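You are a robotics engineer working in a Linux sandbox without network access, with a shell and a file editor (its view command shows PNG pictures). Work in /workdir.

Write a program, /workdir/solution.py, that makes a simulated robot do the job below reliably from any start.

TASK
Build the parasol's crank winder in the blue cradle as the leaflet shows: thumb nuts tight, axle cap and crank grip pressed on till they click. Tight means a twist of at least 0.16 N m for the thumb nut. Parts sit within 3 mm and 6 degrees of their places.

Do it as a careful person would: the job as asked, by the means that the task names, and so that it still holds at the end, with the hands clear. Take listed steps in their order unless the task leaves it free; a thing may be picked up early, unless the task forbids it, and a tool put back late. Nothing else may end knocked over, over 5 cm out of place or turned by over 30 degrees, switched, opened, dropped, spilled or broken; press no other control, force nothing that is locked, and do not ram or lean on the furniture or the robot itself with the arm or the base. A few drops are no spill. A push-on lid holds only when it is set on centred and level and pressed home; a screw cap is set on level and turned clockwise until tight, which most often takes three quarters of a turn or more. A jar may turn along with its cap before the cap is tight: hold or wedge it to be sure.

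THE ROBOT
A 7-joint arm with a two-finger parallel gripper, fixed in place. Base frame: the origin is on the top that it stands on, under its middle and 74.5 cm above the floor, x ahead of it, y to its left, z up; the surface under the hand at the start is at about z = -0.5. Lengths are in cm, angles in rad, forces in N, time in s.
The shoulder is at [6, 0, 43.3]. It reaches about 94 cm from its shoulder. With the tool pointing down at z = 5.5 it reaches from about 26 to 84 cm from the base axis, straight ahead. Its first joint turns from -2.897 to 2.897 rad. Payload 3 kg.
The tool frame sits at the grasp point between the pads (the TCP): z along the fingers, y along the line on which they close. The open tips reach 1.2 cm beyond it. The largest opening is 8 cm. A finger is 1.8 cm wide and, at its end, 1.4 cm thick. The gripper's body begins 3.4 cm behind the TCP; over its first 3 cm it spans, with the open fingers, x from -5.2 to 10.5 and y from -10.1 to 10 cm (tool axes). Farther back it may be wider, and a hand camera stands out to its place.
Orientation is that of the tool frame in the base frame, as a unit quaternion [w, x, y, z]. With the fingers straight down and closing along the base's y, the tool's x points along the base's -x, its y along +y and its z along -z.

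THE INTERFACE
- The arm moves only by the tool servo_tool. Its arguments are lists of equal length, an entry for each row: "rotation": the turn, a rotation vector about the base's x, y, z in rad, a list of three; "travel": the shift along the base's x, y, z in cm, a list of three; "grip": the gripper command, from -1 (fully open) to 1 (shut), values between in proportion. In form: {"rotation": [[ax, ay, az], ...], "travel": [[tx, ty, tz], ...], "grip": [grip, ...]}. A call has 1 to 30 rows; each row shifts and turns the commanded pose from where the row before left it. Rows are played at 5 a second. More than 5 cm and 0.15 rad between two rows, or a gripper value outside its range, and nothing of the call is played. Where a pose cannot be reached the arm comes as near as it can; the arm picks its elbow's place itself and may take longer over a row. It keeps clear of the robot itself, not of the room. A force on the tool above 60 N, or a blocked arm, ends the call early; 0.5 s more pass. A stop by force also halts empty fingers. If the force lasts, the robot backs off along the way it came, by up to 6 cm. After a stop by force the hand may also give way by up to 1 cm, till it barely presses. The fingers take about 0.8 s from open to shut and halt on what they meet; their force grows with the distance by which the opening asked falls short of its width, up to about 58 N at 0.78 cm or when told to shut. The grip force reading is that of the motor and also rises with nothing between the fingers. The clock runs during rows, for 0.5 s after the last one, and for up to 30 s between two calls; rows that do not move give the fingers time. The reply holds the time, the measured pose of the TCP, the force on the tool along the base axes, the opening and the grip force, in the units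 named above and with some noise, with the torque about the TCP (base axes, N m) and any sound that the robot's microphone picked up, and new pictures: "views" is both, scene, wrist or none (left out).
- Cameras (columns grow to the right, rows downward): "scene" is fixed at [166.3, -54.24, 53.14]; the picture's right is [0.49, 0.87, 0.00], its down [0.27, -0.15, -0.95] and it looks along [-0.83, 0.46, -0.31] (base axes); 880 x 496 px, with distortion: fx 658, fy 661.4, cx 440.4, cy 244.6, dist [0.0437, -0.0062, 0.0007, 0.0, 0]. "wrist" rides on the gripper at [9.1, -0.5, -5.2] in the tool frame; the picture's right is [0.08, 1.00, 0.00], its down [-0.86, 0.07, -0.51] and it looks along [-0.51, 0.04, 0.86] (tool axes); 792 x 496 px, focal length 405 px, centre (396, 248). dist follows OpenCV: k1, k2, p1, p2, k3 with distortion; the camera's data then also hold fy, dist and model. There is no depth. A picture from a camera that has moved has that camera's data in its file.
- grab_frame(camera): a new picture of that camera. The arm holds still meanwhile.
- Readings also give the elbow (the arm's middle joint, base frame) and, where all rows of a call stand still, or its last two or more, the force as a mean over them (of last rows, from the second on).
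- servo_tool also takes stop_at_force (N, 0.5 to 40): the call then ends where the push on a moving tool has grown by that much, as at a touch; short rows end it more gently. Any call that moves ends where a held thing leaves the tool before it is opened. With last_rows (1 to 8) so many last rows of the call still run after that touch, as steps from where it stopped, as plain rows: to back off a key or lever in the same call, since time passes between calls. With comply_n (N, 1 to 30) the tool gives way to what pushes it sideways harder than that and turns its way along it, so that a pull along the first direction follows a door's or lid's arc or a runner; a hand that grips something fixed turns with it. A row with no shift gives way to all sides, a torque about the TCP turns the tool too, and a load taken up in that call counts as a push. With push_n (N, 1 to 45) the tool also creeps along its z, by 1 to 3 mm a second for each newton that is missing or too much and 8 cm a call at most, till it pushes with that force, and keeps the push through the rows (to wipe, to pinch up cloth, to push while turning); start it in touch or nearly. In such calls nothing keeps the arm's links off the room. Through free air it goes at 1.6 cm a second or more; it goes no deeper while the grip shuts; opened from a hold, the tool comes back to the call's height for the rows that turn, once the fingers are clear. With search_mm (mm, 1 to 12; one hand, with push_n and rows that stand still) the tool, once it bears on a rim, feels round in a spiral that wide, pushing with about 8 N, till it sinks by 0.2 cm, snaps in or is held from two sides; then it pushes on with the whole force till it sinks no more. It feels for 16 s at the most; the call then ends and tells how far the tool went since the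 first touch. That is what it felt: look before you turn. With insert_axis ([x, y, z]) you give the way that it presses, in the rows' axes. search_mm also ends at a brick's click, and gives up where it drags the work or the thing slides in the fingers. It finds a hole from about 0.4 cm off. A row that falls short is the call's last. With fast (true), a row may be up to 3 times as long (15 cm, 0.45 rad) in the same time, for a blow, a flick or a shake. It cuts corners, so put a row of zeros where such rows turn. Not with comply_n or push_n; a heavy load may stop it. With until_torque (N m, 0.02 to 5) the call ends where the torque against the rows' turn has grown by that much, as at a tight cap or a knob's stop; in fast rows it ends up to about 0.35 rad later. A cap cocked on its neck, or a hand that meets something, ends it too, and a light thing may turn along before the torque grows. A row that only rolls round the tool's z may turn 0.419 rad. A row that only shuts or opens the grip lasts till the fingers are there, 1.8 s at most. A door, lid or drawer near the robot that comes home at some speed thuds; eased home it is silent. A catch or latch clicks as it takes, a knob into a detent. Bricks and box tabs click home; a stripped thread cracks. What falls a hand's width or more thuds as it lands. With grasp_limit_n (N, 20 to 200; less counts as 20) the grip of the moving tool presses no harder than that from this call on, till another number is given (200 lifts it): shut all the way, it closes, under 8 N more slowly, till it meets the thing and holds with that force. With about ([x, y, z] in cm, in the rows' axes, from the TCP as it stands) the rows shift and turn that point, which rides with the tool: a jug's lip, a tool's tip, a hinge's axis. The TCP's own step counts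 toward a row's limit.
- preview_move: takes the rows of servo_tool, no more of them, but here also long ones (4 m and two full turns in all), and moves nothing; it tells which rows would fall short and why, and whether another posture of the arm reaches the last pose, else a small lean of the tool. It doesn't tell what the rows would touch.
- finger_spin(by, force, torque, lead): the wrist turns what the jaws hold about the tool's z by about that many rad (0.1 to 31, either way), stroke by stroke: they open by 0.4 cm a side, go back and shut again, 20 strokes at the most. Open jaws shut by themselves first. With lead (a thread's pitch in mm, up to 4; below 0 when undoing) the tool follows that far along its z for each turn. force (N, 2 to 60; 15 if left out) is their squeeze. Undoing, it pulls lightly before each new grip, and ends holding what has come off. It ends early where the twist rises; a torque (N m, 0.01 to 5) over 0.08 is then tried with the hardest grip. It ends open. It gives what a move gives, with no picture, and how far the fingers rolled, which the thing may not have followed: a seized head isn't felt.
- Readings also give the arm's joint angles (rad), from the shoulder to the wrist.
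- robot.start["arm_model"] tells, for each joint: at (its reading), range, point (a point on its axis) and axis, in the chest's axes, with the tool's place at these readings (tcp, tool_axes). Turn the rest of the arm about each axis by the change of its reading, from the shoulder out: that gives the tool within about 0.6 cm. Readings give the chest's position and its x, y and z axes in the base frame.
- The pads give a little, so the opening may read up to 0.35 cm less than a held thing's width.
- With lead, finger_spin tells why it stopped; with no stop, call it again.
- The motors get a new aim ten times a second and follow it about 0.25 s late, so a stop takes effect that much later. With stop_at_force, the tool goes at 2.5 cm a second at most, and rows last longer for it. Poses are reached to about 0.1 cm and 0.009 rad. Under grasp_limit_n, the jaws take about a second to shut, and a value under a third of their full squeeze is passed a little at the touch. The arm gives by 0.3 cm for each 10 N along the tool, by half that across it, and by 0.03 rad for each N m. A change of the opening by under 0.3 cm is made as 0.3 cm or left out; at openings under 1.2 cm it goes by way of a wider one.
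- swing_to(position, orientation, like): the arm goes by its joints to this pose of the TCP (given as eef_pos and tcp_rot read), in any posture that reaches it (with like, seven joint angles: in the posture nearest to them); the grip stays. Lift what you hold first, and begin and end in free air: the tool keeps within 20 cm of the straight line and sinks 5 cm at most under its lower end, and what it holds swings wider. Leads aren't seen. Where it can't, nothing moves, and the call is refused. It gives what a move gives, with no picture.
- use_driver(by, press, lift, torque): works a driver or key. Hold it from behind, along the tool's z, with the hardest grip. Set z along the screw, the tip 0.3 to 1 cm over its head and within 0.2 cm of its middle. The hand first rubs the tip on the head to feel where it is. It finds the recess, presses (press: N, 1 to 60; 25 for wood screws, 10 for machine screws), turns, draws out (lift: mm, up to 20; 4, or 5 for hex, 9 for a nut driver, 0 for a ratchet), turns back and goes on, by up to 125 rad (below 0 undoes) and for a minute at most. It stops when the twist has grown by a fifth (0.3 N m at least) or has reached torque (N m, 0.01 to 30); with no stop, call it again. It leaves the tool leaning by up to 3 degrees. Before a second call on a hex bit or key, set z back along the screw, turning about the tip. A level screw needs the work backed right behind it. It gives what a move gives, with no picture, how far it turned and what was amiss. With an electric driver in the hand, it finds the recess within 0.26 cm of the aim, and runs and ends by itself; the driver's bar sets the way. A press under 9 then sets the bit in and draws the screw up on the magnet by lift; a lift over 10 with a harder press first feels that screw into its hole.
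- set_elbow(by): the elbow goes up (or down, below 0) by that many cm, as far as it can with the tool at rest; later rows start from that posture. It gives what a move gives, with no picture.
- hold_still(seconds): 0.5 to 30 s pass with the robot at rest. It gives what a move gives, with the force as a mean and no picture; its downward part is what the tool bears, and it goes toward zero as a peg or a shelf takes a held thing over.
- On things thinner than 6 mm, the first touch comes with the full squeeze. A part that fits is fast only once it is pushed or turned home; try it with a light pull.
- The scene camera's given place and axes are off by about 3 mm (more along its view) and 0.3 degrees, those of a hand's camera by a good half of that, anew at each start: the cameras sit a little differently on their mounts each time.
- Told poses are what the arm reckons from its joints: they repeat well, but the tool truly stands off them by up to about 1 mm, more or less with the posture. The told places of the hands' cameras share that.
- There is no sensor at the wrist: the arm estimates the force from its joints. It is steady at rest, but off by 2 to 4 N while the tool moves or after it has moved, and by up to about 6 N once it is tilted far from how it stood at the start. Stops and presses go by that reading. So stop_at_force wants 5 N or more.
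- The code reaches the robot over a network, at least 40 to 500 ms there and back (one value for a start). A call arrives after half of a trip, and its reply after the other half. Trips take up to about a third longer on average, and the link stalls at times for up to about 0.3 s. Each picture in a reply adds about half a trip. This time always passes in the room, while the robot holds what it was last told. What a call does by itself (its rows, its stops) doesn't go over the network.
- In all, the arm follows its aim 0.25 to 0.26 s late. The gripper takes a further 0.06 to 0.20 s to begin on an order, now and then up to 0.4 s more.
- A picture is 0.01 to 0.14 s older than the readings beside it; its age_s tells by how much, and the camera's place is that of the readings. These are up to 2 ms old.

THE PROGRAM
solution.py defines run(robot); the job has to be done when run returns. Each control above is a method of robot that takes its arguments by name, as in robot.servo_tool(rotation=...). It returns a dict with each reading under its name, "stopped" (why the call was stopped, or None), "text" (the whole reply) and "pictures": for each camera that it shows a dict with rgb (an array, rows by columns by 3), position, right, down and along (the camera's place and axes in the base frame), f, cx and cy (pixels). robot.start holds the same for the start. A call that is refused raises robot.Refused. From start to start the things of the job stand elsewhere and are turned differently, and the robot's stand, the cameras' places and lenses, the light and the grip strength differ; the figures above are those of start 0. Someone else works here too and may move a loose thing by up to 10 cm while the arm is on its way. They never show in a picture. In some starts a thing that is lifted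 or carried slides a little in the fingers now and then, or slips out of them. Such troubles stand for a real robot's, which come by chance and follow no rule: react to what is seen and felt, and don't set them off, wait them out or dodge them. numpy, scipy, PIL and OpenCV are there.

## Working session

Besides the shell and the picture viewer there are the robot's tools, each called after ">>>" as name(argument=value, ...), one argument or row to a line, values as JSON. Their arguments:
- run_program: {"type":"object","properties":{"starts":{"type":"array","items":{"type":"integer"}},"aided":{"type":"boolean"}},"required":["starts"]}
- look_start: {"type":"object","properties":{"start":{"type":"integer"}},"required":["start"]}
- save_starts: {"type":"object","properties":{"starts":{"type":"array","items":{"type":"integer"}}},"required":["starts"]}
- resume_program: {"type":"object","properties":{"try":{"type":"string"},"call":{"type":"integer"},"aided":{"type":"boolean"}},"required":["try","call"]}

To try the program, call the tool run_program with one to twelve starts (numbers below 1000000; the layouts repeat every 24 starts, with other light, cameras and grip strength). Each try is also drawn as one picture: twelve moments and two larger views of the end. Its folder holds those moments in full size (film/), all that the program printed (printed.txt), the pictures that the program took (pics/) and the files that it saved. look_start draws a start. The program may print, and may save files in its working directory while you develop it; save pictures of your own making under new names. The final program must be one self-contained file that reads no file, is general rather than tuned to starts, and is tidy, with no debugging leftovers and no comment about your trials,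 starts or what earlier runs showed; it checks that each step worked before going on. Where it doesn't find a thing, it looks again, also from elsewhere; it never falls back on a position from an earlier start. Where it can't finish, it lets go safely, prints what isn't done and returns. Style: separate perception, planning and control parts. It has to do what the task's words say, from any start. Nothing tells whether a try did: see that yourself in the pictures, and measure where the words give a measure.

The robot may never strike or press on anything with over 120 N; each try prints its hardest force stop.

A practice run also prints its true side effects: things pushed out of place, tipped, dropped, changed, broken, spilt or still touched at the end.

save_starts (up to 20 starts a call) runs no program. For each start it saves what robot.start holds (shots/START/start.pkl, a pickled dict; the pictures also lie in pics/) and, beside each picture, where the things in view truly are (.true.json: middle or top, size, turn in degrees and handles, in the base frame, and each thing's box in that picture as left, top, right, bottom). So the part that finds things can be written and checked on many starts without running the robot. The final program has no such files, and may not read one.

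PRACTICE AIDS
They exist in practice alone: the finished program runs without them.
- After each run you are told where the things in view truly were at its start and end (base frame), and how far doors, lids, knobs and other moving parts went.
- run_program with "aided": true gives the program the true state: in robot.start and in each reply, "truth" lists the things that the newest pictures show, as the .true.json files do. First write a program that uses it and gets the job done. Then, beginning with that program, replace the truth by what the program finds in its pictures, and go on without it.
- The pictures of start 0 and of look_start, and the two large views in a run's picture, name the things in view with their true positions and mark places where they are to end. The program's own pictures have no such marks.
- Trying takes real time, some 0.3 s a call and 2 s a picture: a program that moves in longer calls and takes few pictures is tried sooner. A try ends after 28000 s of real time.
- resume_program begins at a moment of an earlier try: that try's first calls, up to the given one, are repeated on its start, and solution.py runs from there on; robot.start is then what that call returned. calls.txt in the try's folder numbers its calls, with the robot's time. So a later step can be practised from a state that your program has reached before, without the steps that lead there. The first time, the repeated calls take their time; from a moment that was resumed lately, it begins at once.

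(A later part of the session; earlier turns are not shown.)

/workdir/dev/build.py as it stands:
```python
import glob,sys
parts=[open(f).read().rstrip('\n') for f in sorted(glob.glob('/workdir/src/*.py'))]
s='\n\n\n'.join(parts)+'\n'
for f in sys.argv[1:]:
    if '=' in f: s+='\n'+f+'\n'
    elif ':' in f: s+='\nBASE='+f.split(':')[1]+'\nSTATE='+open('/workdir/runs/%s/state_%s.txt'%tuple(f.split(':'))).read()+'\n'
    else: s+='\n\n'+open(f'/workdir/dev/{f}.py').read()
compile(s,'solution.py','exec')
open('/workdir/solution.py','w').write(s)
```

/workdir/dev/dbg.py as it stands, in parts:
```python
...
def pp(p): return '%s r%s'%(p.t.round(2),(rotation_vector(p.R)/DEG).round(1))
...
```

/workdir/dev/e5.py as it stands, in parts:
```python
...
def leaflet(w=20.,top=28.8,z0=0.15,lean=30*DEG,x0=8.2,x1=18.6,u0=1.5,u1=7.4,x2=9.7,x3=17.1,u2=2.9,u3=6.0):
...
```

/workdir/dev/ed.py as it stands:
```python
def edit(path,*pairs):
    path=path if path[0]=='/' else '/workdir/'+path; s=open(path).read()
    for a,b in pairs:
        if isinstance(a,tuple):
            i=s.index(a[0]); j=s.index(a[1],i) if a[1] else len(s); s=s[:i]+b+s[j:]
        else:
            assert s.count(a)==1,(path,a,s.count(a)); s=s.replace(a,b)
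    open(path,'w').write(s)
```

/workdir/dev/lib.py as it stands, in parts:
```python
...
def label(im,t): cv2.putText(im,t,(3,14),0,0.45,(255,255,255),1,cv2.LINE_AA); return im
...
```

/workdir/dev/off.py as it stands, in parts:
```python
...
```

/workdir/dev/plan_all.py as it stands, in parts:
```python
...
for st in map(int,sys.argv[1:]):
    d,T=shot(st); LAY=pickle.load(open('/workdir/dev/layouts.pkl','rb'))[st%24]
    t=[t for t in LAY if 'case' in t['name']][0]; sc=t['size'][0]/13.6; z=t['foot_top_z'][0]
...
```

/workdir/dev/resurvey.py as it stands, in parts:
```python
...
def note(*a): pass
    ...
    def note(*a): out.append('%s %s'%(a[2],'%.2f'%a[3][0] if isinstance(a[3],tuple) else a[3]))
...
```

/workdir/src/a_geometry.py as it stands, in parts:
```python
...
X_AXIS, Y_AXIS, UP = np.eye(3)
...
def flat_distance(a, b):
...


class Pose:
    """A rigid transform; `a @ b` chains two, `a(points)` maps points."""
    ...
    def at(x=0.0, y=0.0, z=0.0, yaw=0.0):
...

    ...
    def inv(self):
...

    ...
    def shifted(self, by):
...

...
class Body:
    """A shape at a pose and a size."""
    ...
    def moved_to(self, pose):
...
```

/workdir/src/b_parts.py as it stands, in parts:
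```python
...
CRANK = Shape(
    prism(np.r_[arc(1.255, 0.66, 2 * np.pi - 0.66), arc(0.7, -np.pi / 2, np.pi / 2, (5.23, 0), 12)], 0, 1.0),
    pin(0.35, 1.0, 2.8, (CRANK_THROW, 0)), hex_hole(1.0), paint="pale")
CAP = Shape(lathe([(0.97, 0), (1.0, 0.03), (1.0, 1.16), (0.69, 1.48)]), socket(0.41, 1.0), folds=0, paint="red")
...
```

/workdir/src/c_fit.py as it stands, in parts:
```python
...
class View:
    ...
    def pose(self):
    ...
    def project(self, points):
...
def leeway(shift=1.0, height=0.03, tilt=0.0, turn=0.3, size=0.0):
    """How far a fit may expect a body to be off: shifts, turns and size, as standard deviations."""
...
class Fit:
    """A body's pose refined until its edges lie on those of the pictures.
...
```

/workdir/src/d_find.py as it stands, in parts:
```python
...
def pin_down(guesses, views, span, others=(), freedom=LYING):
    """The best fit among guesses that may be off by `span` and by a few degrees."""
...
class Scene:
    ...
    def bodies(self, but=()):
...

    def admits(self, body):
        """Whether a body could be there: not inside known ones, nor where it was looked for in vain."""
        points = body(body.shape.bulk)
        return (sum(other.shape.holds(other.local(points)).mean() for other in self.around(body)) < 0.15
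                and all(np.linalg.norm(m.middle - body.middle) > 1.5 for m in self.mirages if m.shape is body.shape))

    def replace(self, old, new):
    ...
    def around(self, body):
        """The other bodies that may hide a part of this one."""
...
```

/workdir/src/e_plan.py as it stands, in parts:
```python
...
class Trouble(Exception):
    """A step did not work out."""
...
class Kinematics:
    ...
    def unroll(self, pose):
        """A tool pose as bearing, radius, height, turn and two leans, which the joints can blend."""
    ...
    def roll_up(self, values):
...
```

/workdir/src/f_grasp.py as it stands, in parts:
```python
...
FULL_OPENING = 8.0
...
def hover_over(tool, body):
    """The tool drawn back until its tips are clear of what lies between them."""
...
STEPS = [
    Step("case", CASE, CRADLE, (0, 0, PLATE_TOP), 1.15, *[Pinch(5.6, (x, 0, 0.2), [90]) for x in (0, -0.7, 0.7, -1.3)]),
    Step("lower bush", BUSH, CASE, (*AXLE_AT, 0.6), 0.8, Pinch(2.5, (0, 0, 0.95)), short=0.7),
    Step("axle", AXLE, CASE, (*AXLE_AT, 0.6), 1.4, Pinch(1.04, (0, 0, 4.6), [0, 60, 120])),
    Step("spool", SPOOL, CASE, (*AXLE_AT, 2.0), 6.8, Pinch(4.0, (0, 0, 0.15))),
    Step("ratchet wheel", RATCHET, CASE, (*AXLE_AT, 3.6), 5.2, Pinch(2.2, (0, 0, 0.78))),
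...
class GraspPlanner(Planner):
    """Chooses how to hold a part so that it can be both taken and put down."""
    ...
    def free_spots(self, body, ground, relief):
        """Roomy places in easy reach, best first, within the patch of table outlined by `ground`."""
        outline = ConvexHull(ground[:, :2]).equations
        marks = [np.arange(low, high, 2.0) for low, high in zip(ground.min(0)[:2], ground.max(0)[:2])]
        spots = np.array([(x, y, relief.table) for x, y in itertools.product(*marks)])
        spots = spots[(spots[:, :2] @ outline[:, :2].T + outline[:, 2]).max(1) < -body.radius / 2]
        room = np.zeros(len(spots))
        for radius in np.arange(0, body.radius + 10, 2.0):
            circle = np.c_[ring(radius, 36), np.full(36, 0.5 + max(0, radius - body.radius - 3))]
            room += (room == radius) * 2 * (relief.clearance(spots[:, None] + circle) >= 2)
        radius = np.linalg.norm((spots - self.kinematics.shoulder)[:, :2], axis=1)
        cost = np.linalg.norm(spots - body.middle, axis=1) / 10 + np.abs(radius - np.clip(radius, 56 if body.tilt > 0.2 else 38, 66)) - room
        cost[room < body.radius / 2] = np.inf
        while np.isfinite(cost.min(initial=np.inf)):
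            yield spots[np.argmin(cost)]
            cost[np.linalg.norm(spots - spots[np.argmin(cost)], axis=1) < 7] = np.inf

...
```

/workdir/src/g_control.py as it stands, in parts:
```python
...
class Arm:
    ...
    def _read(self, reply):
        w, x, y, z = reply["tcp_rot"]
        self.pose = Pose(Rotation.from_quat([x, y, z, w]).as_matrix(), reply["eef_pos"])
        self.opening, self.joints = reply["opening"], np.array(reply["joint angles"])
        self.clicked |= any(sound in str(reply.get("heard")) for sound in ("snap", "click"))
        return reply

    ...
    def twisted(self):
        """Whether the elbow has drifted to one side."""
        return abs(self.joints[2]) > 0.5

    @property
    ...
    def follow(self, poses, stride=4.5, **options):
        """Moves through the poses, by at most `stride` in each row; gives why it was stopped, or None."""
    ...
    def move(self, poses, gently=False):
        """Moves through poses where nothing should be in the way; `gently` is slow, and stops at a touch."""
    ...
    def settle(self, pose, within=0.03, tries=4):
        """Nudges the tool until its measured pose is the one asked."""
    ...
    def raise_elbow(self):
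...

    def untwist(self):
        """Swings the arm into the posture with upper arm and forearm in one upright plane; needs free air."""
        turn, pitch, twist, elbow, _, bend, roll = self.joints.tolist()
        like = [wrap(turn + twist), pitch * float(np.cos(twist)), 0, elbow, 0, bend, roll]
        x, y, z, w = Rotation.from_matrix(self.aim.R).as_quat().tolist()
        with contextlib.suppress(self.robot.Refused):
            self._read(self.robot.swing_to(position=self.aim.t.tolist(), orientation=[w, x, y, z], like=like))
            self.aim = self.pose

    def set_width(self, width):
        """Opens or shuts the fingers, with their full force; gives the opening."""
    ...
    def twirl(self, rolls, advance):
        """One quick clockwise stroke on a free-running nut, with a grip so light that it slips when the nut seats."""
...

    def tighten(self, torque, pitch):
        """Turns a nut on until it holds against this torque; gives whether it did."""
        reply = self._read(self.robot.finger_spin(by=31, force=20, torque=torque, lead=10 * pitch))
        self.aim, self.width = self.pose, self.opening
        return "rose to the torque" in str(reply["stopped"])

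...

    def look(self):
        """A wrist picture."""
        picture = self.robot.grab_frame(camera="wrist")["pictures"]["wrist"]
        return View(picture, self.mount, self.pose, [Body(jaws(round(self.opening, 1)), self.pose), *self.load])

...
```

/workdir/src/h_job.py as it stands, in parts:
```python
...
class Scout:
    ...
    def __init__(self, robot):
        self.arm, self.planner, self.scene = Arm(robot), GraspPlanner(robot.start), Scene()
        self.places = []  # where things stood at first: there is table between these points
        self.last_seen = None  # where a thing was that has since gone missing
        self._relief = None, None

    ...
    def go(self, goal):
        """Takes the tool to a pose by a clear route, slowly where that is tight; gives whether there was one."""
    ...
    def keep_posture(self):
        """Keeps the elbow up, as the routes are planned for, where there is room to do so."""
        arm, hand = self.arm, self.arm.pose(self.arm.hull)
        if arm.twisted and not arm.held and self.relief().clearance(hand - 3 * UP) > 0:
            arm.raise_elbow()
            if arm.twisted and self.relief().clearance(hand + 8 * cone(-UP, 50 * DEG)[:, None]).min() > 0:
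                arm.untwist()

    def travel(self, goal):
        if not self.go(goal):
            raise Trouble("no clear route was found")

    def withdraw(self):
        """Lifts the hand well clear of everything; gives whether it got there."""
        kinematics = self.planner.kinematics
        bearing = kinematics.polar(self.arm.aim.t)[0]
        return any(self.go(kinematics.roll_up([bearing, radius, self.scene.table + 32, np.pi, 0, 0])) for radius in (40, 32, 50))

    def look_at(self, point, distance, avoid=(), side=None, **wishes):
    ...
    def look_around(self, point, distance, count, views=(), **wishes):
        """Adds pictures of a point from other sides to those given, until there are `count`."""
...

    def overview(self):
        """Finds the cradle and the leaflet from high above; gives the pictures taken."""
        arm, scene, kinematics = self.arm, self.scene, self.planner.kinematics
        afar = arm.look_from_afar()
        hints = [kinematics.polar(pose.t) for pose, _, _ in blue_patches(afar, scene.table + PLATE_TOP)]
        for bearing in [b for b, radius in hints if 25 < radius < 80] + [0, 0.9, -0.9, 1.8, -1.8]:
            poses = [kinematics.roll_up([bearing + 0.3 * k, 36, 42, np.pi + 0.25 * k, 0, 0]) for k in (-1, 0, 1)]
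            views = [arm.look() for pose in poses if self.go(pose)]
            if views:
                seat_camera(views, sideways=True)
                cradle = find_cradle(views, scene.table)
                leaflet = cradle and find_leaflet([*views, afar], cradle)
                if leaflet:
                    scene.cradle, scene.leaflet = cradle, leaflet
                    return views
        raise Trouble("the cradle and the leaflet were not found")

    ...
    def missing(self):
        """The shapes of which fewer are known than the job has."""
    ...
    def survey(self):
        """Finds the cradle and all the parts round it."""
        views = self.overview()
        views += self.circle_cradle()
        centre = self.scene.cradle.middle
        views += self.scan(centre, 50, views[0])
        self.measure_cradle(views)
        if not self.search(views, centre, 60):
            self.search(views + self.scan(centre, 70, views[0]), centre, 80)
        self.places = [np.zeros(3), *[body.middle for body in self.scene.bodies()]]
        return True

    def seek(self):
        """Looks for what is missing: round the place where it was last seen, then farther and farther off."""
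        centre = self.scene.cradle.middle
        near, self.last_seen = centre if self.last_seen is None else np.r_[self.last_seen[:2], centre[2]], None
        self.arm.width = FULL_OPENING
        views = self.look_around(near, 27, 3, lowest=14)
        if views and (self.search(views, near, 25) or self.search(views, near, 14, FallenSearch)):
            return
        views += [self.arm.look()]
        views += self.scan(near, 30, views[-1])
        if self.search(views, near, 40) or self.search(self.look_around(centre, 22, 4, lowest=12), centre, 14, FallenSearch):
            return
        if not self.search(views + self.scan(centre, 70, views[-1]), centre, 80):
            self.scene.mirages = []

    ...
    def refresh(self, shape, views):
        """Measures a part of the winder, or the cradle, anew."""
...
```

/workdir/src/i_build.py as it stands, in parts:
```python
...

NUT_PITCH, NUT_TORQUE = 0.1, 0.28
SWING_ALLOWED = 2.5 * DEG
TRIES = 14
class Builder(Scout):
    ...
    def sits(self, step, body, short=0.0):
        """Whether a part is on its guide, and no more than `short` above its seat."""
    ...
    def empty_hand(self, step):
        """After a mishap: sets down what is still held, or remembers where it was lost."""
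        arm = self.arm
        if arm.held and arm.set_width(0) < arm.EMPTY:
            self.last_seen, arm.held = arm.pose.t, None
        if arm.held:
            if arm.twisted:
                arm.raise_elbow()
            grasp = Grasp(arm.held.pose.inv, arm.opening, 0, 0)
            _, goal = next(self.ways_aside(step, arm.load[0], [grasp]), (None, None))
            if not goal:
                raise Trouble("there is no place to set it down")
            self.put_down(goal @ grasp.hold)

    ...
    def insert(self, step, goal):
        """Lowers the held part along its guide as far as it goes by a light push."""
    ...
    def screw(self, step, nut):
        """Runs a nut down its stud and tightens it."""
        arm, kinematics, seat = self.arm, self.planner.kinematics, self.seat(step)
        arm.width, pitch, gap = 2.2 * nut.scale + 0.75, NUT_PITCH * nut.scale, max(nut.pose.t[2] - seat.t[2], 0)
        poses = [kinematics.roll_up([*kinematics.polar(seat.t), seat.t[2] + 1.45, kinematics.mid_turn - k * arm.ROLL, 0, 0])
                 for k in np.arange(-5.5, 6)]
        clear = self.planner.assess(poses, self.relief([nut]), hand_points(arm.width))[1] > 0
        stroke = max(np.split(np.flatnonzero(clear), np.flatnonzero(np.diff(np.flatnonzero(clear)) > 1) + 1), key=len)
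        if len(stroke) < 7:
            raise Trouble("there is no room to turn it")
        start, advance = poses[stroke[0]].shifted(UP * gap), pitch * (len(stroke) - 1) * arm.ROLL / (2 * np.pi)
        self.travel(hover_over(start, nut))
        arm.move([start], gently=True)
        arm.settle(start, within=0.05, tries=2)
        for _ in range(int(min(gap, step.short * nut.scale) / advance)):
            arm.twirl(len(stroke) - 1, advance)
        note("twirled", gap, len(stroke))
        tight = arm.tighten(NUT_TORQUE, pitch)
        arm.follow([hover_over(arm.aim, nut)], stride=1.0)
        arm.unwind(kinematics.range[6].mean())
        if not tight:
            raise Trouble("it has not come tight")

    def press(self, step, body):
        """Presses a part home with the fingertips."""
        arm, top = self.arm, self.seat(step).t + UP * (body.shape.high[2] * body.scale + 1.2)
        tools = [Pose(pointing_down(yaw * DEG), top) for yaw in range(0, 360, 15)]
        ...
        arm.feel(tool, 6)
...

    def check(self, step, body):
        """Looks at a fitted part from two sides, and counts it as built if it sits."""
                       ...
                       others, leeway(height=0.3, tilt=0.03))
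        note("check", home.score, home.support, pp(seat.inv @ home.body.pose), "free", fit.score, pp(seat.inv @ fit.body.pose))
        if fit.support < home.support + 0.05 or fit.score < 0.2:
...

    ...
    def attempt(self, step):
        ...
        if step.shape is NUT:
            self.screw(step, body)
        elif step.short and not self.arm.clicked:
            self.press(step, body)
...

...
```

```bash
cd /workdir && dev/lg | sed 's/None//g'
```

```text
pre Tz -.05 rolled .057 op 2.87 .2  
still Tz -.05 rolled .000 op 2.87 .1  
shut Tz -.05 rolled .000 op 2.06 20.3  
roll Tz -.03 rolled .042 op 2.06 20.1  
roll Tz -.04 rolled .040 op 2.04 19.2  
roll Tz -.02 rolled .039 op 2.02 18.5  
roll Tz .01 rolled .042 op 2.02 18.6  
still Tz -.02 rolled .000 op 2.02 18.8  
roll Tz .03 rolled .297 op 2.07 20.4  
still Tz .0 rolled .000 op 2.06 21.1  
open Tz -.02 rolled .000 op 2.86 .0  
still Tz -.02 rolled .000 op 2.86 .0  
back Tz .02 rolled -.525 op 2.86 .1  
pre Tz .02 rolled .070 op 2.86 .2  
still Tz .02 rolled .000 op 2.86 .0  
shut Tz .02 rolled .000 op 2.02 41.7  
roll Tz .02 rolled .033 op 2.02 42.1  
roll Tz .03 rolled .043 op 2.01 42.4  
roll Tz .05 rolled .040 op 2.01 41.9  
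roll Tz .1 rolled .037 op 2.01 42.1  
still Tz -.07 rolled .001 op 2.01 42.0  
roll Tz .35 rolled .294 op 2.01 41.7  
still Tz .25 rolled .003 op 2.01 42.1  
open Tz .0 rolled .008 op 2.91 .0  
still Tz .0 rolled .000 op 2.91 .0  
back Tz -.18 rolled -.526 op 2.91 .0  
pre Tz -.12 rolled .064 op 2.91 .2  
still Tz -.12 rolled .000 op 2.91 .1  
shut Tz -.12 rolled .000 op 2.02 42.0  
roll Tz .21 rolled .028 op 2.02 42.4  
roll Tz .3 rolled .040 op 2.02 42.0  
roll Tz .22 rolled .042 op 2.02 41.8  
roll Tz .16 rolled .044 op 2.02 42.4  
still Tz .13 rolled .002 op 2.02 42.1  
roll Tz .26 rolled .295 op 2.01 42.3  
still Tz .27 rolled .000 op 2.01 41.7  
open Tz -.07 rolled .011 op 2.91 .0  
still Tz -.08 rolled .000 op 2.91 .0  
back Tz -.12 rolled -.525 op 2.91 .0  
pre Tz -.13 rolled .065 op 2.91 .0  
shut Tz -.11 rolled -.002 op 2.02 42.2  
until Tz -.12 rolled .004 op 2.02 42.2 stopped in row 2: the torque grew by the amount asked; the c 
open Tz -.05 rolled .000 op 2.92 .1  
until-open Tz -.04 rolled .996 op 2.92 .0  
The winder is built.
[48 p1] ===== withdrawal STATE 434
real 154 cpu 0 pics 1
```

```bash
cd /workdir/dev && cat > /tmp/e2.py <<'E'
import sys; sys.path.insert(0,'/workdir/dev')
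from ed import edit
edit('src/g_control.py',
(("    def tighten(","    def look(self)"),'''    def tighten(self, torque):
        """One slow clockwise stroke with the hardest grip, till a nut resists with about this torque.

        Gives the torque that the nut then bears at rest: what the reading loses as the fingers let go.
        """
        start, width = self.aim, self.width
        self.set_width(0)
        self.follow([start @ Pose.at(yaw=angle) for angle in np.linspace(0.1, 3.0, 30)], until_torque=torque)
        self.follow([self.aim @ Pose.at(yaw=0.06)] * 3)
        loaded = self.torque
        self.set_width(width)
        borne = loaded - self.torque
        note("tighten", (start.inv @ self.pose).yaw, borne)
        self.move([start @ Pose.at(yaw=0.5 * ((start.inv @ self.aim).yaw % (2 * np.pi))), start])
        return borne

'''),
("""        self.opening, self.joints = reply["opening"], np.array(reply["joint angles"])
""","""        self.opening, self.joints = reply["opening"], np.array(reply["joint angles"])
        self.torque = reply["wrist_torque"][2]
"""),
('''        """Whether the elbow has drifted to one side."""
        return abs(self.joints[2]) > 0.5
''','''        """Whether the elbow has drifted to one side, or the wrist has turned over."""
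        return abs(self.joints[2]) > 0.5 or abs(self.joints[4]) > 1.6
'''),
(("    def untwist(","        x, y, z, w = Rot"),'''    def untwist(self, bearing, roll):
        """Swings the arm into the posture with upper arm and forearm in one upright plane; needs free air."""
        _, pitch, twist, elbow, wrist, bend, _ = self.joints
        like = np.array([bearing, pitch * np.cos(twist), 0, elbow, 0, bend * np.cos(wrist), roll]).tolist()
'''))
edit('src/g_control.py',("        self.move([start @ Pose.at(yaw=0.5 * ((start.inv @ self.aim).yaw % (2 * np.pi))), start])\n","        self.move([start])\n"),
("np.linspace(0.1, 3.0, 30)","np.linspace(0.1, 2.8, 28)"))
edit('src/h_job.py',
("        if arm.twisted and not arm.held and self","        if arm.twisted and self"),
("                arm.untwist()\n","                bearing, _, _, turn = self.planner.kinematics.unroll(arm.aim)[:4]\n                arm.untwist(bearing, np.pi - turn)\n"),
("""        if not self.go(goal):
            raise""","""        if not (self.go(goal) or (self.withdraw() and self.go(goal))):
            raise"""),
("""        return any(self.go(kinematics.roll_up([bearing, radius, self.scene.table + 32, np.pi, 0, 0])) for radius in (40, 32, 50))
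""","""        return any(self.go(kinematics.roll_up([bearing, radius, self.scene.table + height, np.pi, 0, 0]))
                   for height in (30, 18) for radius in (40, 32, 50))
"""))
edit('src/i_build.py',
("NUT_PITCH, NUT_TORQUE = 0.1, 0.28\n","NUT_PITCH = 0.1\nNUT_TORQUE_WANTED, NUT_TORQUE_LEAST = 0.22, 0.18\n"),
(("        if len(stroke) < 7:","    def press("),'''        if len(stroke) < 8:
            raise Trouble("there is no room to turn it")
        start, advance = poses[stroke[0]].shifted(UP * gap), pitch * (len(stroke) - 1) * arm.ROLL / (2 * np.pi)
        self.travel(hover_over(start, nut))
        arm.move([start], gently=True)
        arm.settle(start, within=0.05, tries=2)
        twirls = int(min(gap, step.short * nut.scale) / advance) + 1
        for _ in range(twirls):
            arm.twirl(len(stroke) - 1, gap / twirls)
        note("twirled", gap, len(stroke))
        nut, borne = self.scene.replace(nut, nut.moved_to(seat)), [0.0]
        while len(borne) < 12 and max(borne) < NUT_TORQUE_WANTED:
            borne.append(arm.tighten(NUT_TORQUE_WANTED))
        arm.follow([hover_over(arm.aim, nut)], stride=1.0)
        if max(borne) < NUT_TORQUE_LEAST:
            raise Trouble("it has not come tight")
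        return nut

'''),
("            self.screw(step, body)\n","            body = self.screw(step, body)\n"),
(("    def check(self","        note(\"check\""),'''    def on_guide(self, step, body, views):
        """The best fit of a part at any height on its guide."""
        guesses = [body.moved_to(self.seat(step).shifted(UP * z)) for z in np.arange(0, step.entry + 0.2, 0.2)]
        return pin_down(guesses, views, 0.3, self.scene.around(body), leeway(height=0.3, tilt=0.03))

    def seek(self):
        """Looks for what is missing, and first whether the part whose turn it is has ended up on its guide."""
        step = STEPS[len(self.scene.built)]
        body, self.arm.width = Body(step.shape, self.seat(step), self.scene.scale), FULL_OPENING
        if step.shape in self.missing() and (self.last_seen is None or flat_distance(self.last_seen, body.middle) < 8):
            views = self.look_closely(body)
            fit = views and self.on_guide(step, body, views)
            note("guide", fit and (fit.score, fit.support, pp(body.pose.inv @ fit.body.pose)))
            if fit and fit.support > 0.45 and fit.score > 0.33:
                self.scene.loose.append(fit.body)
        super().seek()

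    def check(self, step, body):
        """Looks at a fitted part from two sides, and counts it as built if it sits."""
        scene, views = self.scene, self.look_closely(body)
        if not views:
            raise Trouble("it can't be seen from close by")
        self.refresh(step.host, views)
        if step.shape is CAP:
            self.refresh(CRANK, views)
        seat, fit = self.seat(step), self.on_guide(step, body, views)
        home = Fit(body.moved_to(seat), views, leeway(shift=0.05, height=0.05, turn=0.02), scene.around(body))
'''),
("body, self.arm.width = Body(step.shape, self.seat(step), self.scene.scale), FULL_OPENING","body = Body(step.shape, self.seat(step), self.scene.scale)"),
("""            if arm.twisted:
                arm.raise_elbow()
""",""))
edit('src/h_job.py',
("""    def overview(self):""","""    def look_closely(self, body):
        \"\"\"Pictures of a thing from two sides, with the fingers wide open.\"\"\"
        self.arm.width = FULL_OPENING
        return self.look_around(body.middle, 12 + 1.2 * body.radius, 2, lowest=6)

    def overview(self):"""),
("""        self.arm.width = FULL_OPENING
        views = self.look_around(body.middle, 12 + 1.2 * body.radius, 2, lowest=6)
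        fit =""","""        views = self.look_closely(body)
        fit ="""),
("""        self.arm.width = FULL_OPENING
        views = self.look_around(near""","""        if not self.missing():
            return
        self.arm.width = FULL_OPENING
        views = self.look_around(near"""),
("        self.places = [np.zeros(3), *[body.middle for body in self.scene.bodies()]]\n","        self.places = self.scene.table_outline()\n"),
("  # where things stood at first: there is table between these points","  # there is table between these points"))
edit('src/d_find.py',
("    def admits(self, body):",'''    def table_outline(self):
        """Points that are surely on the table, whose edges run about along the leaflet's, judged by what is on it."""
        points = self.leaflet.pose.inv([np.zeros(3), *[body.middle for body in self.bodies()]])
        low, high = points.min(0), points.max(0)
        corners = [(side, depth + 0.08 * abs(side - across), 0)
                   for across, depth, _ in points for side in (0.9 * low[0], 0.9 * high[0])]
        return list(self.leaflet.pose([*points, *corners]))

    def admits(self, body):'''))
edit('src/f_grasp.py',
("        cost[room < body.radius / 2] = np.inf\n","        cost[room < body.radius / 2] = np.inf\n        if body.tilt < 0.1:  # an upright part is moved only because its place is bad\n            cost[np.linalg.norm((spots - body.middle)[:, :2], axis=1) < 5] += 10\n"))
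E
python3 /tmp/e2.py; sed -i 's/    places=np.array(eval.*/    places=np.array(state(run,71)[0].table_outline())/;/for pin in step.pinches/,/      print()/d' v13.py; python3 v13.py | sed 's/array//g;s/  */ /g' | grep -v "^[0-9]"; cat plan_all.py
```

```text
 [ 66. -34.753] [160]
 [46. 3.247] []
 [44. 25.247] [0, 20, 40, 60, 80, 100, 120, 140, 160, 180, 200, 220, 240, 260, 280, 300, 320, 340]
 [ 62. -44.753] [20, 40, 60, 80, 200, 220, 240, 260]
 [36. 21.247] [0, 20, 40, 60, 80, 100, 140, 180, 200, 220, 240, 260, 280, 300, 320]
 [ 74. -32.753] [0, 20, 40, 60, 80, 100, 120, 140, 160, 180, 200, 220, 240, 260, 280, 300, 320, 340]
 [30. 17.247] [0, 20, 40, 60, 80, 100, 120, 140, 160, 180, 200, 220, 240, 260, 280, 300, 320, 340]
 [38. 9.247] [0, 140, 160, 180, 320, 340]
 [38. 23.247] [0, 20, 40, 60, 80, 120, 160, 180, 200, 220, 240, 260, 280, 300, 340]
 [46. 3.247] []
 [48. 21.247] []
 [32. 19.247] [0, 20, 40, 60, 80, 100, 120, 140, 160, 180, 200, 220, 240, 260, 280, 300, 320, 340]
 [38. 9.247] [0, 140, 160, 180, 320, 340]
 [ 66. -34.753] [160]
 [28. 13.247] [0, 20, 40, 60, 80, 100, 120, 140, 160, 180, 200, 220, 240, 260, 280, 300, 320, 340]
 [ 62. -44.753] [20, 40, 60, 80, 200, 220, 240, 260]
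 [38. 23.247] [0, 20, 40, 60, 80, 120, 160, 180, 200, 220, 240, 260, 280, 300, 340]
 [50. -0.753] []
 [48. 21.247] []
 [32. 19.247] [0, 20, 40, 60, 80, 100, 120, 140, 160, 180, 200, 220, 240, 260, 280, 300, 320, 340]
 [38. 9.247] [0, 140, 160, 180, 320, 340]
 [ 66. -34.753] [160]
 [28. 13.247] [0, 20, 40, 60, 80, 100, 120, 140, 160, 180, 200, 220, 240, 260, 280, 300, 320, 340]
 [ 66. -42.753] [0, 20, 40, 60, 80, 100, 120, 140, 160, 180, 200, 220, 240, 260, 280, 300, 320, 340]
from off import *
N={'green winder case':CASE,'brass bush':BUSH,'hex axle':AXLE,'cord spool':SPOOL,'ratchet wheel':RATCHET,'red pawl':PAWL,'green hood':HOOD,'crank arm':CRANK,'thumb nut':NUT,'red axle cap':CAP,'crank grip':GRIP,'wooden axle block':BLOCK}
print({k:len(s.rests) for k,s in SHAPES.items() if k not in('CRADLE','LEAFLET')})
for st in map(int,sys.argv[1:]):
    d,T=shot(st); LAY=pickle.load(open('/workdir/dev/layouts.pkl','rb'))[st%24]
    t=[t for t in LAY if 'case' in t['name']][0]; sc=t['size'][0]/13.6; z=t['foot_top_z'][0]
    V=[View(d['pictures'][k],Mount()) for k in('wrist','scene')]
    c=[p for v in V for p,a,b in blue_patches(v,z+0.8) if abs(a/19/sc-1)<0.15 and abs(b/11/sc-1)<0.25]
    if not c: print(st,'no cradle'); continue
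    s=Scene(); t=[t for t in LAY if t['name']=='leaflet'][0]
    s.leaflet=Body(LEAFLET,Pose.at(*t['centre'][:2],z,t['yaw']*DEG)@Pose.at(y=-t['size'][1]/2),t['size'][0]/40)
    p=c[0]; p=p@Pose.at(yaw=np.pi*(p.R[:,0]@s.leaflet.pose.R[:,0]<0)); s.cradle=Body(CRADLE,p,sc)
    for t in LAY:
        if t['name'] in N:
            sh=N[t['name']]; r=sh.rests[1 if sh is GRIP else 0]
            s.loose.append(Body(sh,Pose.at(*t['centre'][:2],z+0.4*sc*(sh is AXLE),t['yaw']*DEG)@Pose(r.R,r.t*sc),sc))
    P=GraspPlanner(d); places=np.array([b.middle for b in s.bodies()]+[(0,0,0)]); out=[]; t0=time.time()
    for step in STEPS:
        b=[b for b in s.loose if b.shape is step.shape][-1]; h=s.fixed(step.host); seat=Pose.at(*h(step.seat),h.pose.yaw); s.loose.remove(b); rel=Relief(z,s.bodies())
        for k in range(3):
            f=P.fittings(step,b,seat,rel)
            o=f[0] if f else next(P.settings_down(step,b,seat,P.grasps(b,rel),places,rel),None)
            if not o: out.append(nm(b)+' STUCK g%d s%d'%(len(P.grasps(b,rel)),len(list(P.free_spots(b,places,rel))))); break
            g,goal=o; held=b.moved_to(g.hold.inv); hull=np.r_[hand_points(g.width),held(b.shape.bulk)]
            a,e=b.pose@g.hold,(goal@g.hold).shifted(UP*(step.entry*sc*bool(f)+1.2))
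            if not next(P.low_routes(a,e,rel,hull,held(b.shape.bulk)),None): out.append(nm(b)+(' high' if next(P.routes(a,e,rel,hull),None) else ' NOROUTE'))
            if out and 'NOROUTE' in out[-1]: print(P.kinematics.unroll(a),P.kinematics.unroll(e),P.assess([a.shifted(UP*k) for k in (0,2,5,10)]+[e.shifted(UP*k) for k in (0,3)],rel,hull)); out.append('')
            if k==2 and not f: print(b.pose.axis,P.kinematics.polar(b.middle),sorted({round(angle_between(q.hold.axis,-UP)/DEG) for q in P.grasps(b,rel)}))
            tl=lambda p:round(angle_between((p@g.hold).axis,-UP)/DEG)
            if not f or step.shape is GRIP: out.append('%s%s(%d,%d)'%(nm(b).lower(),'!'*bool(f),tl(b.pose),tl(goal)))
            if f: break
            b=b.moved_to(goal)
        else: out.append(nm(b)+' LOOP')
        s.built.append(b.moved_to(seat))
    print(st,'%.2f r%.0f'%(sc,P.kinematics.polar(p.t)[1]),s.leaflet.pose.inv(p.t)[:2].round(),'%.0fs'%(time.time()-t0),*out,flush=True)
```

View /workdir/view/a.png

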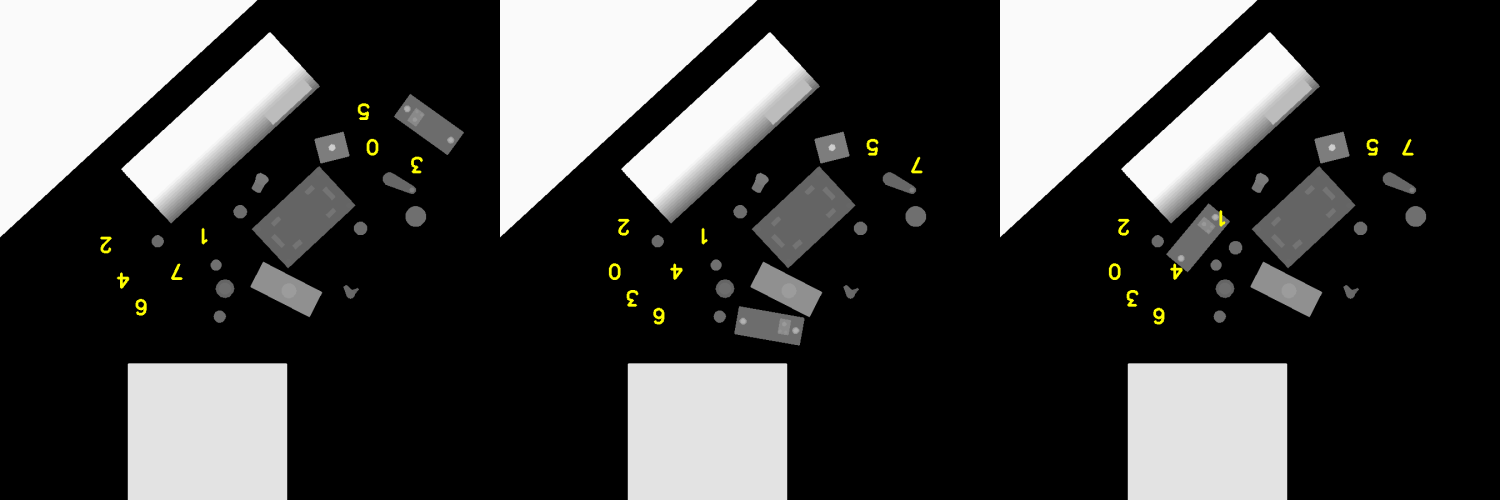

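```bash
cd /workdir/dev && python3 - <<'E'
s=open('plan_all.py').read()
s=s.replace("places=np.array([b.middle for b in s.bodies()]+[(0,0,0)])","places=np.array(s.table_outline())")
open('plan_all.py','w').write(s)
t=s[:s.index("    P=GraspPlanner(d)")].replace("for st in map","ims=[]\nfor st in map")+'''    p=np.array(s.table_outline()); p[:,2]=z; h=p[ConvexHull(p[:,:2]).vertices]; h=np.concatenate([np.linspace(a,b,10) for a,b in zip(h,np.roll(h,-1,0))])
    v=V[1]; im=np.ascontiguousarray((255*(v.rgb[...,::-1]/255.)**0.7).astype(np.uint8)); q=v.project(h); cv2.polylines(im,[q.astype(np.int32)],True,(0,0,255),1,cv2.LINE_AA)
    c=(q.min(0)+q.max(0))/2; ims.append(label(cv2.resize(cv2.getRectSubPix(im,(600,300),tuple(c)),(380,190),interpolation=cv2.INTER_AREA),str(st)))
while len(ims)%4: ims.append(ims[0]*0)
cv2.imwrite('/workdir/view/a.png',np.vstack([np.hstack(ims[i:i+4]) for i in range(0,len(ims),4)]))
'''
open('v14.py','w').write(t)
E
python3 v14.py $(seq 0 23)
```

```text
{'CASE': 8, 'HOOD': 6, 'BLOCK': 4, 'BUSH': 5, 'CAP': 4, 'PAWL': 7, 'SPOOL': 9, 'GRIP': 4, 'NUT': 2, 'RATCHET': 4, 'CRANK': 6, 'AXLE': 3}
3 no cradle
16 no cradle
```

View /workdir/view/a.png

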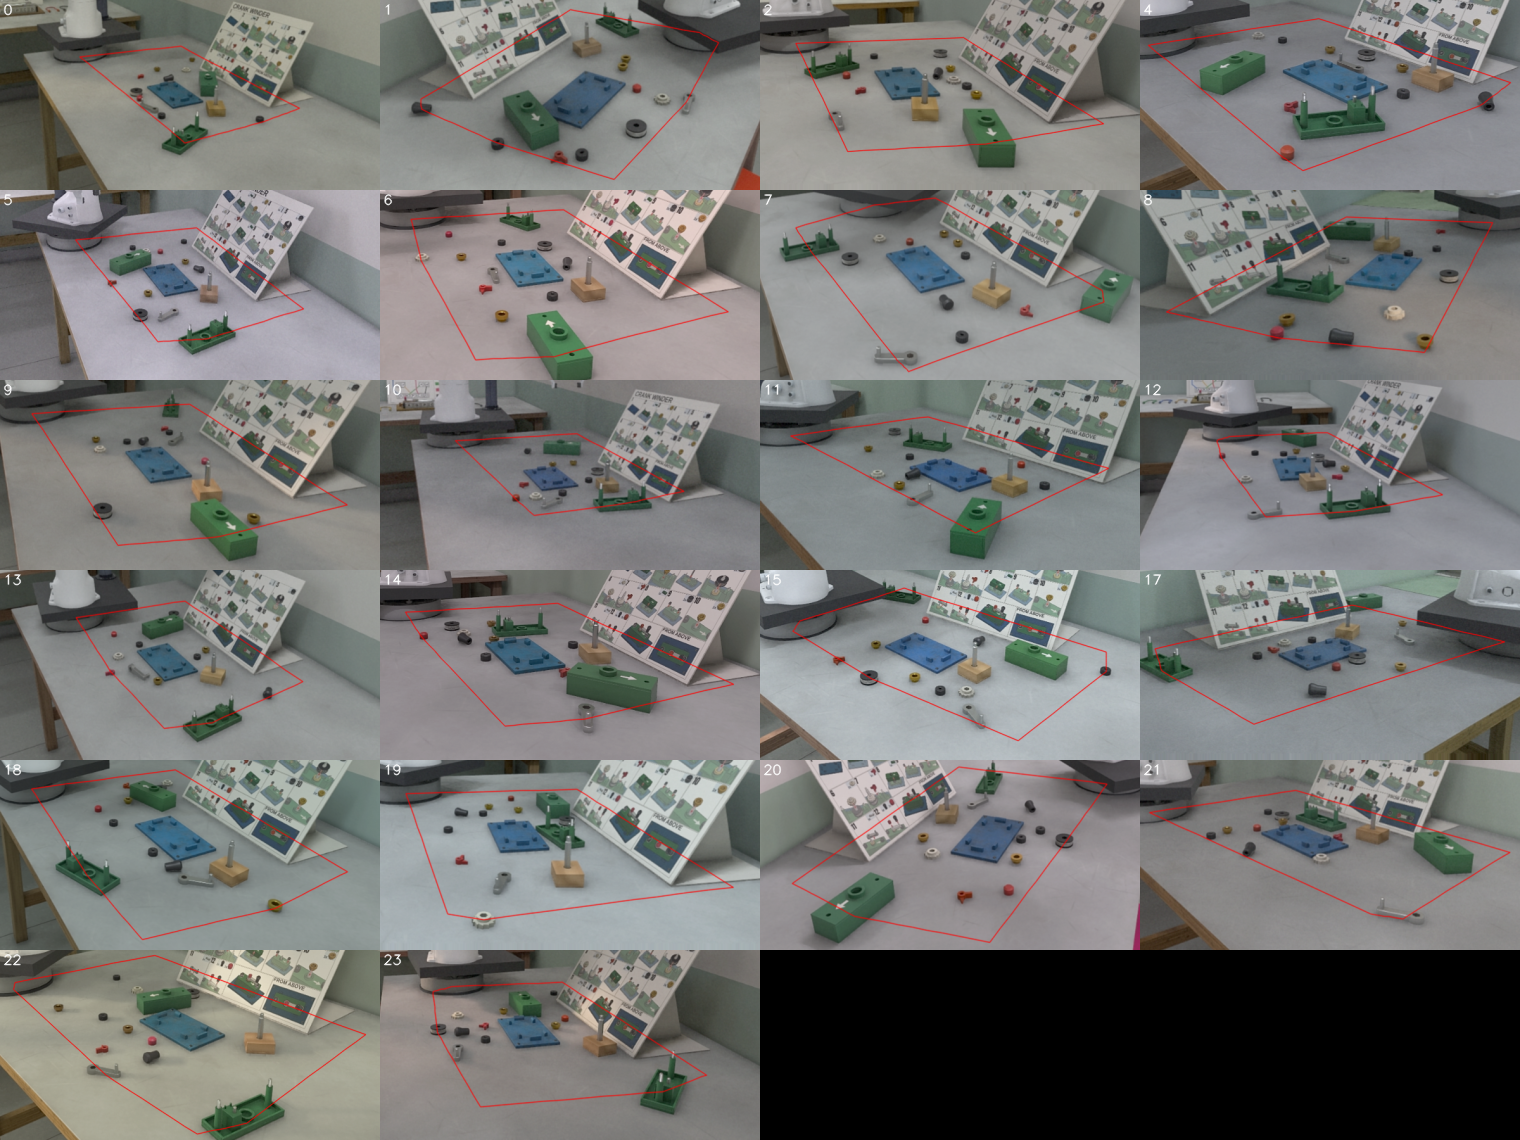

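```bash
cd /workdir/dev && (python3 plan_all.py $(seq 0 23) > /tmp/pa.txt 2>&1 &) ; cd .. && python3 dev/build.py 032_start6:611 TRIES=8 dbg rec
```

```text
(no output)
```

>>> resume_program(
  try="032_start6",
  call=611,
  aided=true,
)

```text
start 6: the program ran to its end; ended at 1121 s after 108 calls; force stops 0; side effects: none; picture: runs/034_start6/film.png
truly, at the start (base frame, cm): green winder case middle [15.7, 33.4, 2.4], turned 26.0 degrees; brass bush middle [40.3, 10.5, -0.2], turned -112.0 degrees; hex axle middle [66.2, 33.5, 3.7], turned 58.0 degrees; cord spool middle [38.4, 33.9, -0.1], turned 167.0 degrees; ratchet wheel middle [37.4, 0.8, -0.2], turned -125.0 degrees; red pawl middle [59.4, 12.8, -0.3], turned 165.0 degrees; green hood middle [84.3, 19.3, 1.6], turned -179.0 degrees; brass bush middle [71.5, 13.3, -0.2], turned -167.0 degrees; crank arm middle [52.8, 16.3, 0.5], turned -4.0 degrees; thumb nut middle [32.2, 23.2, -0.2], turned 129.0 degrees; thumb nut middle [66.3, 25.5, -0.2], turned 28.0 degrees; red axle cap middle [21.2, 9.6, -0.1], turned -7.0 degrees; crank grip middle [52.2, 34.7, 0.2], turned -27.0 degrees
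truly, at the end (base frame, cm): green winder case middle [49.7, 25.3, 3.2], turned 2.0 degrees; brass bush middle [49.2, 25.2, 6.2], turned -110.0 degrees; green hood middle [49.8, 25.2, 3.8], turned 2.0 degrees; crank arm middle [51.8, 25.4, 8.2], turned 3.0 degrees; thumb nut middle [55.3, 25.5, 6.0], turned 109.0 degrees; thumb nut middle [44.1, 25.2, 6.0], turned 20.0 degrees; red axle cap middle [49.3, 25.3, 8.7], turned 31.0 degrees; crank grip middle [54.6, 25.5, 9.5], turned -66.0 degrees; wooden axle block middle [66.2, 33.5, 0.4], turned 2.0 degrees; leaflet middle [50.2, 55.7, 13.0], turned 3.0 degrees
[60 p13] ===== withdrawal STATE 717
real 189 cpu 10 pics 13
```

```bash
cd /workdir && dev/brief 34; grep -v preview runs/034*/calls_log.txt | head -8 | cut -c1-200; cat /tmp/pa.txt | tail -n +2; python3 dev/build.py 032_start9:338 TRIES=8 dbg rec
```

```text
## 034_start6
 axle cap S 612: [7 p1] down [.04 -.05 .34]
[14 p3] measure .68 .68 moved [-.12 -.54 -.29] tilt .11 low .05
 crank's turn S 717: The winder is built.
 withdrawal S 717: real 189 cpu 10 pics 13
  call 35 heard: snap;  call 56 heard: snap;
  pic 1 wrist
1 servo_ 988.9 [0.0, 0.0, 0.0] {'grasp_limit_n': 200} -> [21.22, 9.61, 0.53] F [-1.04, -1.0, -0.27] Tz 0.12 op 1.9 57.7
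2 servo_ 991.6 [0.0, 0.0, 1.26] {'stop_at_force': 14} -> [21.21, 9.58, 1.78] F [-1.3, -0.7, -1.7] Tz -0.06 op 1.9 57.7
3 servo_ 998.1 [17.87, 7.53, 1.7]  -> [39.11, 17.12, 3.47] F [0.6, -0.8, -0.2] Tz -0.04 op 1.82 58.2
4 servo_ 1001.9 [0.69, 4.23, 25.62]  -> [39.79, 21.33, 29.1] F [0.0, 0.5, -1.4] Tz 0.01 op 1.82 57.8
5 servo_ 1008.5 [-11.35, 5.0, -27.08]  -> [28.47, 26.4, 2.01] F [1.3, -0.4, -1.7] Tz -0.05 op 1.82 58.1
6 servo_ 1013.5 [1.62, 3.61, -0.18]  -> [30.08, 30.02, 1.76] F [0.4, -0.6, -0.4] Tz -0.17 op 1.82 57.6
7 servo_ 1015.6 [0.0, 0.0, -1.6] {'stop_at_force': 8} -> [30.09, 29.99, 0.9] F [0.9, -0.8, 0.0] Tz -0.11 op 1.82 58.5 stopped in row 8: the force on the tool changed by as much as was asked; the comma
[-0.062 80.658  3.146  3.901  0.337 -0.354] [ 1.357 44.107  4.346  5.014  0.467  0.145] (array([0.54 , 0.746, 1.   , 1.   , 1.   , 1.   ]), array([2., 2., 2., 2., 1., 1.]))
0 1.00 r53 [ -2. -21.] 20s CASE NOROUTE  case(28,28) nut(35,35) crank(0,0) grip(7,7) grip!(28,55)
1 1.07 r44 [ -7. -22.] 19s case(35,35) BUSH high bush(14,14) hood(0,0) grip(14,14) grip!(28,55)
2 1.01 r48 [ -6. -21.] 10s pawl(0,0) hood(14,14) grip!(35,50)
3 no cradle
4 1.07 r47 [  1. -22.] 15s ratchet(21,21) crank(14,14) grip(14,14) grip!(28,55)
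5 1.08 r46 [ -0. -19.] 16s case(14,14) nut(21,21) grip(7,7) grip!(28,55)
6 1.01 r50 [ -2. -21.] 14s hood(21,21) crank(7,7) cap(21,21) grip!(28,55)
7 1.07 r43 [ -1. -19.] 15s ratchet(14,14) hood(7,7) nut(14,14) grip!(49,34)
8 1.00 r52 [  8. -21.] 20s bush(21,21) pawl(21,21) bush(14,14) crank(14,14) cap(35,35) grip!(35,48)
9 0.97 r52 [ -3. -21.] 16s bush(35,35) hood(21,21) grip(0,0) grip!(28,56)
[ 0.898 31.505  0.978  5.568  0.08   0.092] [ 1.242 54.943  2.178  4.997  0.117  0.034] (array([ 1.   ,  1.   , -0.199,  1.   ,  1.   ,  1.   ]), array([2. , 2. , 0. , 2. , 0.5, 0.5]))
10 0.99 r56 [ -9. -21.] 15s case(28,28) pawl(0,0) GRIP NOROUTE  grip(7,7) grip!(28,56)
11 0.93 r52 [ -3. -21.] 18s bush(14,14) spool(14,14) pawl(7,7) grip(7,7) grip!(28,56)
12 1.08 r48 [ -2. -18.] 21s case(21,21) pawl(0,0) hood(14,14) crank(14,14) grip(7,7) grip!(28,55)
13 1.07 r44 [  3. -20.] 7s cap(21,21) grip!(35,50)
14 1.06 r52 [ -7. -22.] 18s spool(14,14) hood(7,7) crank(28,28) grip(0,0) grip!(28,56)
15 1.00 r37 [ -4. -20.] 19s bush(14,14) pawl(14,14) nut(21,21) grip(7,7) grip!(28,55)
16 no cradle
17 0.95 r43 [ -4. -16.] 16s pawl(0,0) nut(14,14) bush(21,21) CRANK high crank(14,14) grip!(28,56)
18 1.07 r48 [ -0. -17.] 14s bush(14,14) cap(14,14) grip!(42,41)
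19 0.94 r44 [ -6. -19.] 25s case(0,0) spool(0,0) hood(0,0) bush(14,14) grip(14,14) grip!(28,56)
20 1.07 r48 [ -0. -21.] 22s hood(35,35) nut(14,14) crank(0,0) grip(7,7) grip!(28,55)
21 1.03 r46 [  4. -22.] 11s pawl(7,7) crank(21,21) grip!(28,55)
22 0.97 r52 [  2. -20.] 15s case(21,21) bush(14,14) nut(14,14) grip!(28,56)
23 1.00 r44 [  1. -17.] 13s case(14,14) grip(0,0) grip!(28,56)
```

>>> resume_program(
  try="032_start9",
  call=338,
  aided=true,
)

```text
start 9: the program ran to its end; ended at 1218 s after 323 calls; force stops 0; side effects: none; picture: runs/035_start9/film.png
truly, at the start (base frame, cm): green winder case middle [22.7, 43.2, 2.3], turned 140.0 degrees; brass bush middle [35.2, 6.8, -0.2], turned -122.0 degrees; hex axle middle [75.0, 13.5, 3.5], turned -166.0 degrees; cord spool middle [70.5, -9.8, -0.1], turned -106.0 degrees; ratchet wheel middle [41.7, 4.7, -0.2], turned 143.0 degrees; red pawl middle [36.7, 29.7, -0.3], turned 9.0 degrees; green hood middle [87.9, 5.6, 1.5], turned -10.0 degrees; brass bush middle [87.5, 14.3, -0.2], turned -98.0 degrees; crank arm middle [46.8, 27.0, 0.5], turned 112.0 degrees; thumb nut middle [40.7, 29.0, -0.2], turned -51.0 degrees; thumb nut middle [40.6, 14.0, -0.2], turned -125.0 degrees; red axle cap middle [62.3, 24.3, -0.1], turned -5.0 degrees; crank grip middle [43.4, 18.0, 0.2], turned 120.0 degrees
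truly, at the end (base frame, cm): green winder case middle [56.6, 13.2, 3.1], turned -12.0 degrees; green hood middle [56.7, 13.1, 3.7], turned -12.0 degrees; brass bush middle [56.2, 13.2, 6.0], turned -42.0 degrees; crank arm middle [58.6, 12.8, 7.9], turned -12.0 degrees; thumb nut middle [51.3, 14.3, 5.8], turned -128.0 degrees; thumb nut middle [61.9, 12.0, 5.8], turned 158.0 degrees; red axle cap middle [56.2, 13.2, 8.4], turned -12.0 degrees; crank grip middle [61.3, 12.2, 9.1], turned -16.0 degrees; wooden axle block middle [75.0, 13.5, 0.4], turned -23.0 degrees; leaflet middle [66.8, 42.4, 12.4], turned -13.0 degrees
[221 p40] ===== withdrawal STATE 659
real 851 cpu 28 pics 40
```

```bash
cd /workdir && dev/brief 35
```

```text
## 035_start9
 first thumb nut S 339: [32 p5] tighten .09 .30
 second thumb nut S 390: [44 p11] host CASE .27 305 [-.03 . -.] r[. -. .2]
[67 p11] tighten 2.00 .20
[72 p11] tighten .15 .19
[77 p11] tighten .16 .16
[82 p11] tighten .22 .24
 upper bush S 455: [88 p15] aside tilt 28
 axle cap S 562: [188 p34] check .57 .57 [.01 .06 .13] r[-. . -.] free .62 [-.02 .07 .18] r[-.9 1.4 3.7]
 crank grip S 610: [202 p38] held .44 151 [-.1 .02 .11] r[. -4.8 -.7]
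[221 p40] check .39 .39 [.01 -.1 .09] r[. . -.] free .53 [-.09 -.12 .14] r[.3 2.4 2.]
 crank's turn S 659: [221 p40] swing 2.35
The winder is built.
 withdrawal S 659: real 851 cpu 28 pics 40
  call 182 heard: snap;  call 218 heard: snap;
```

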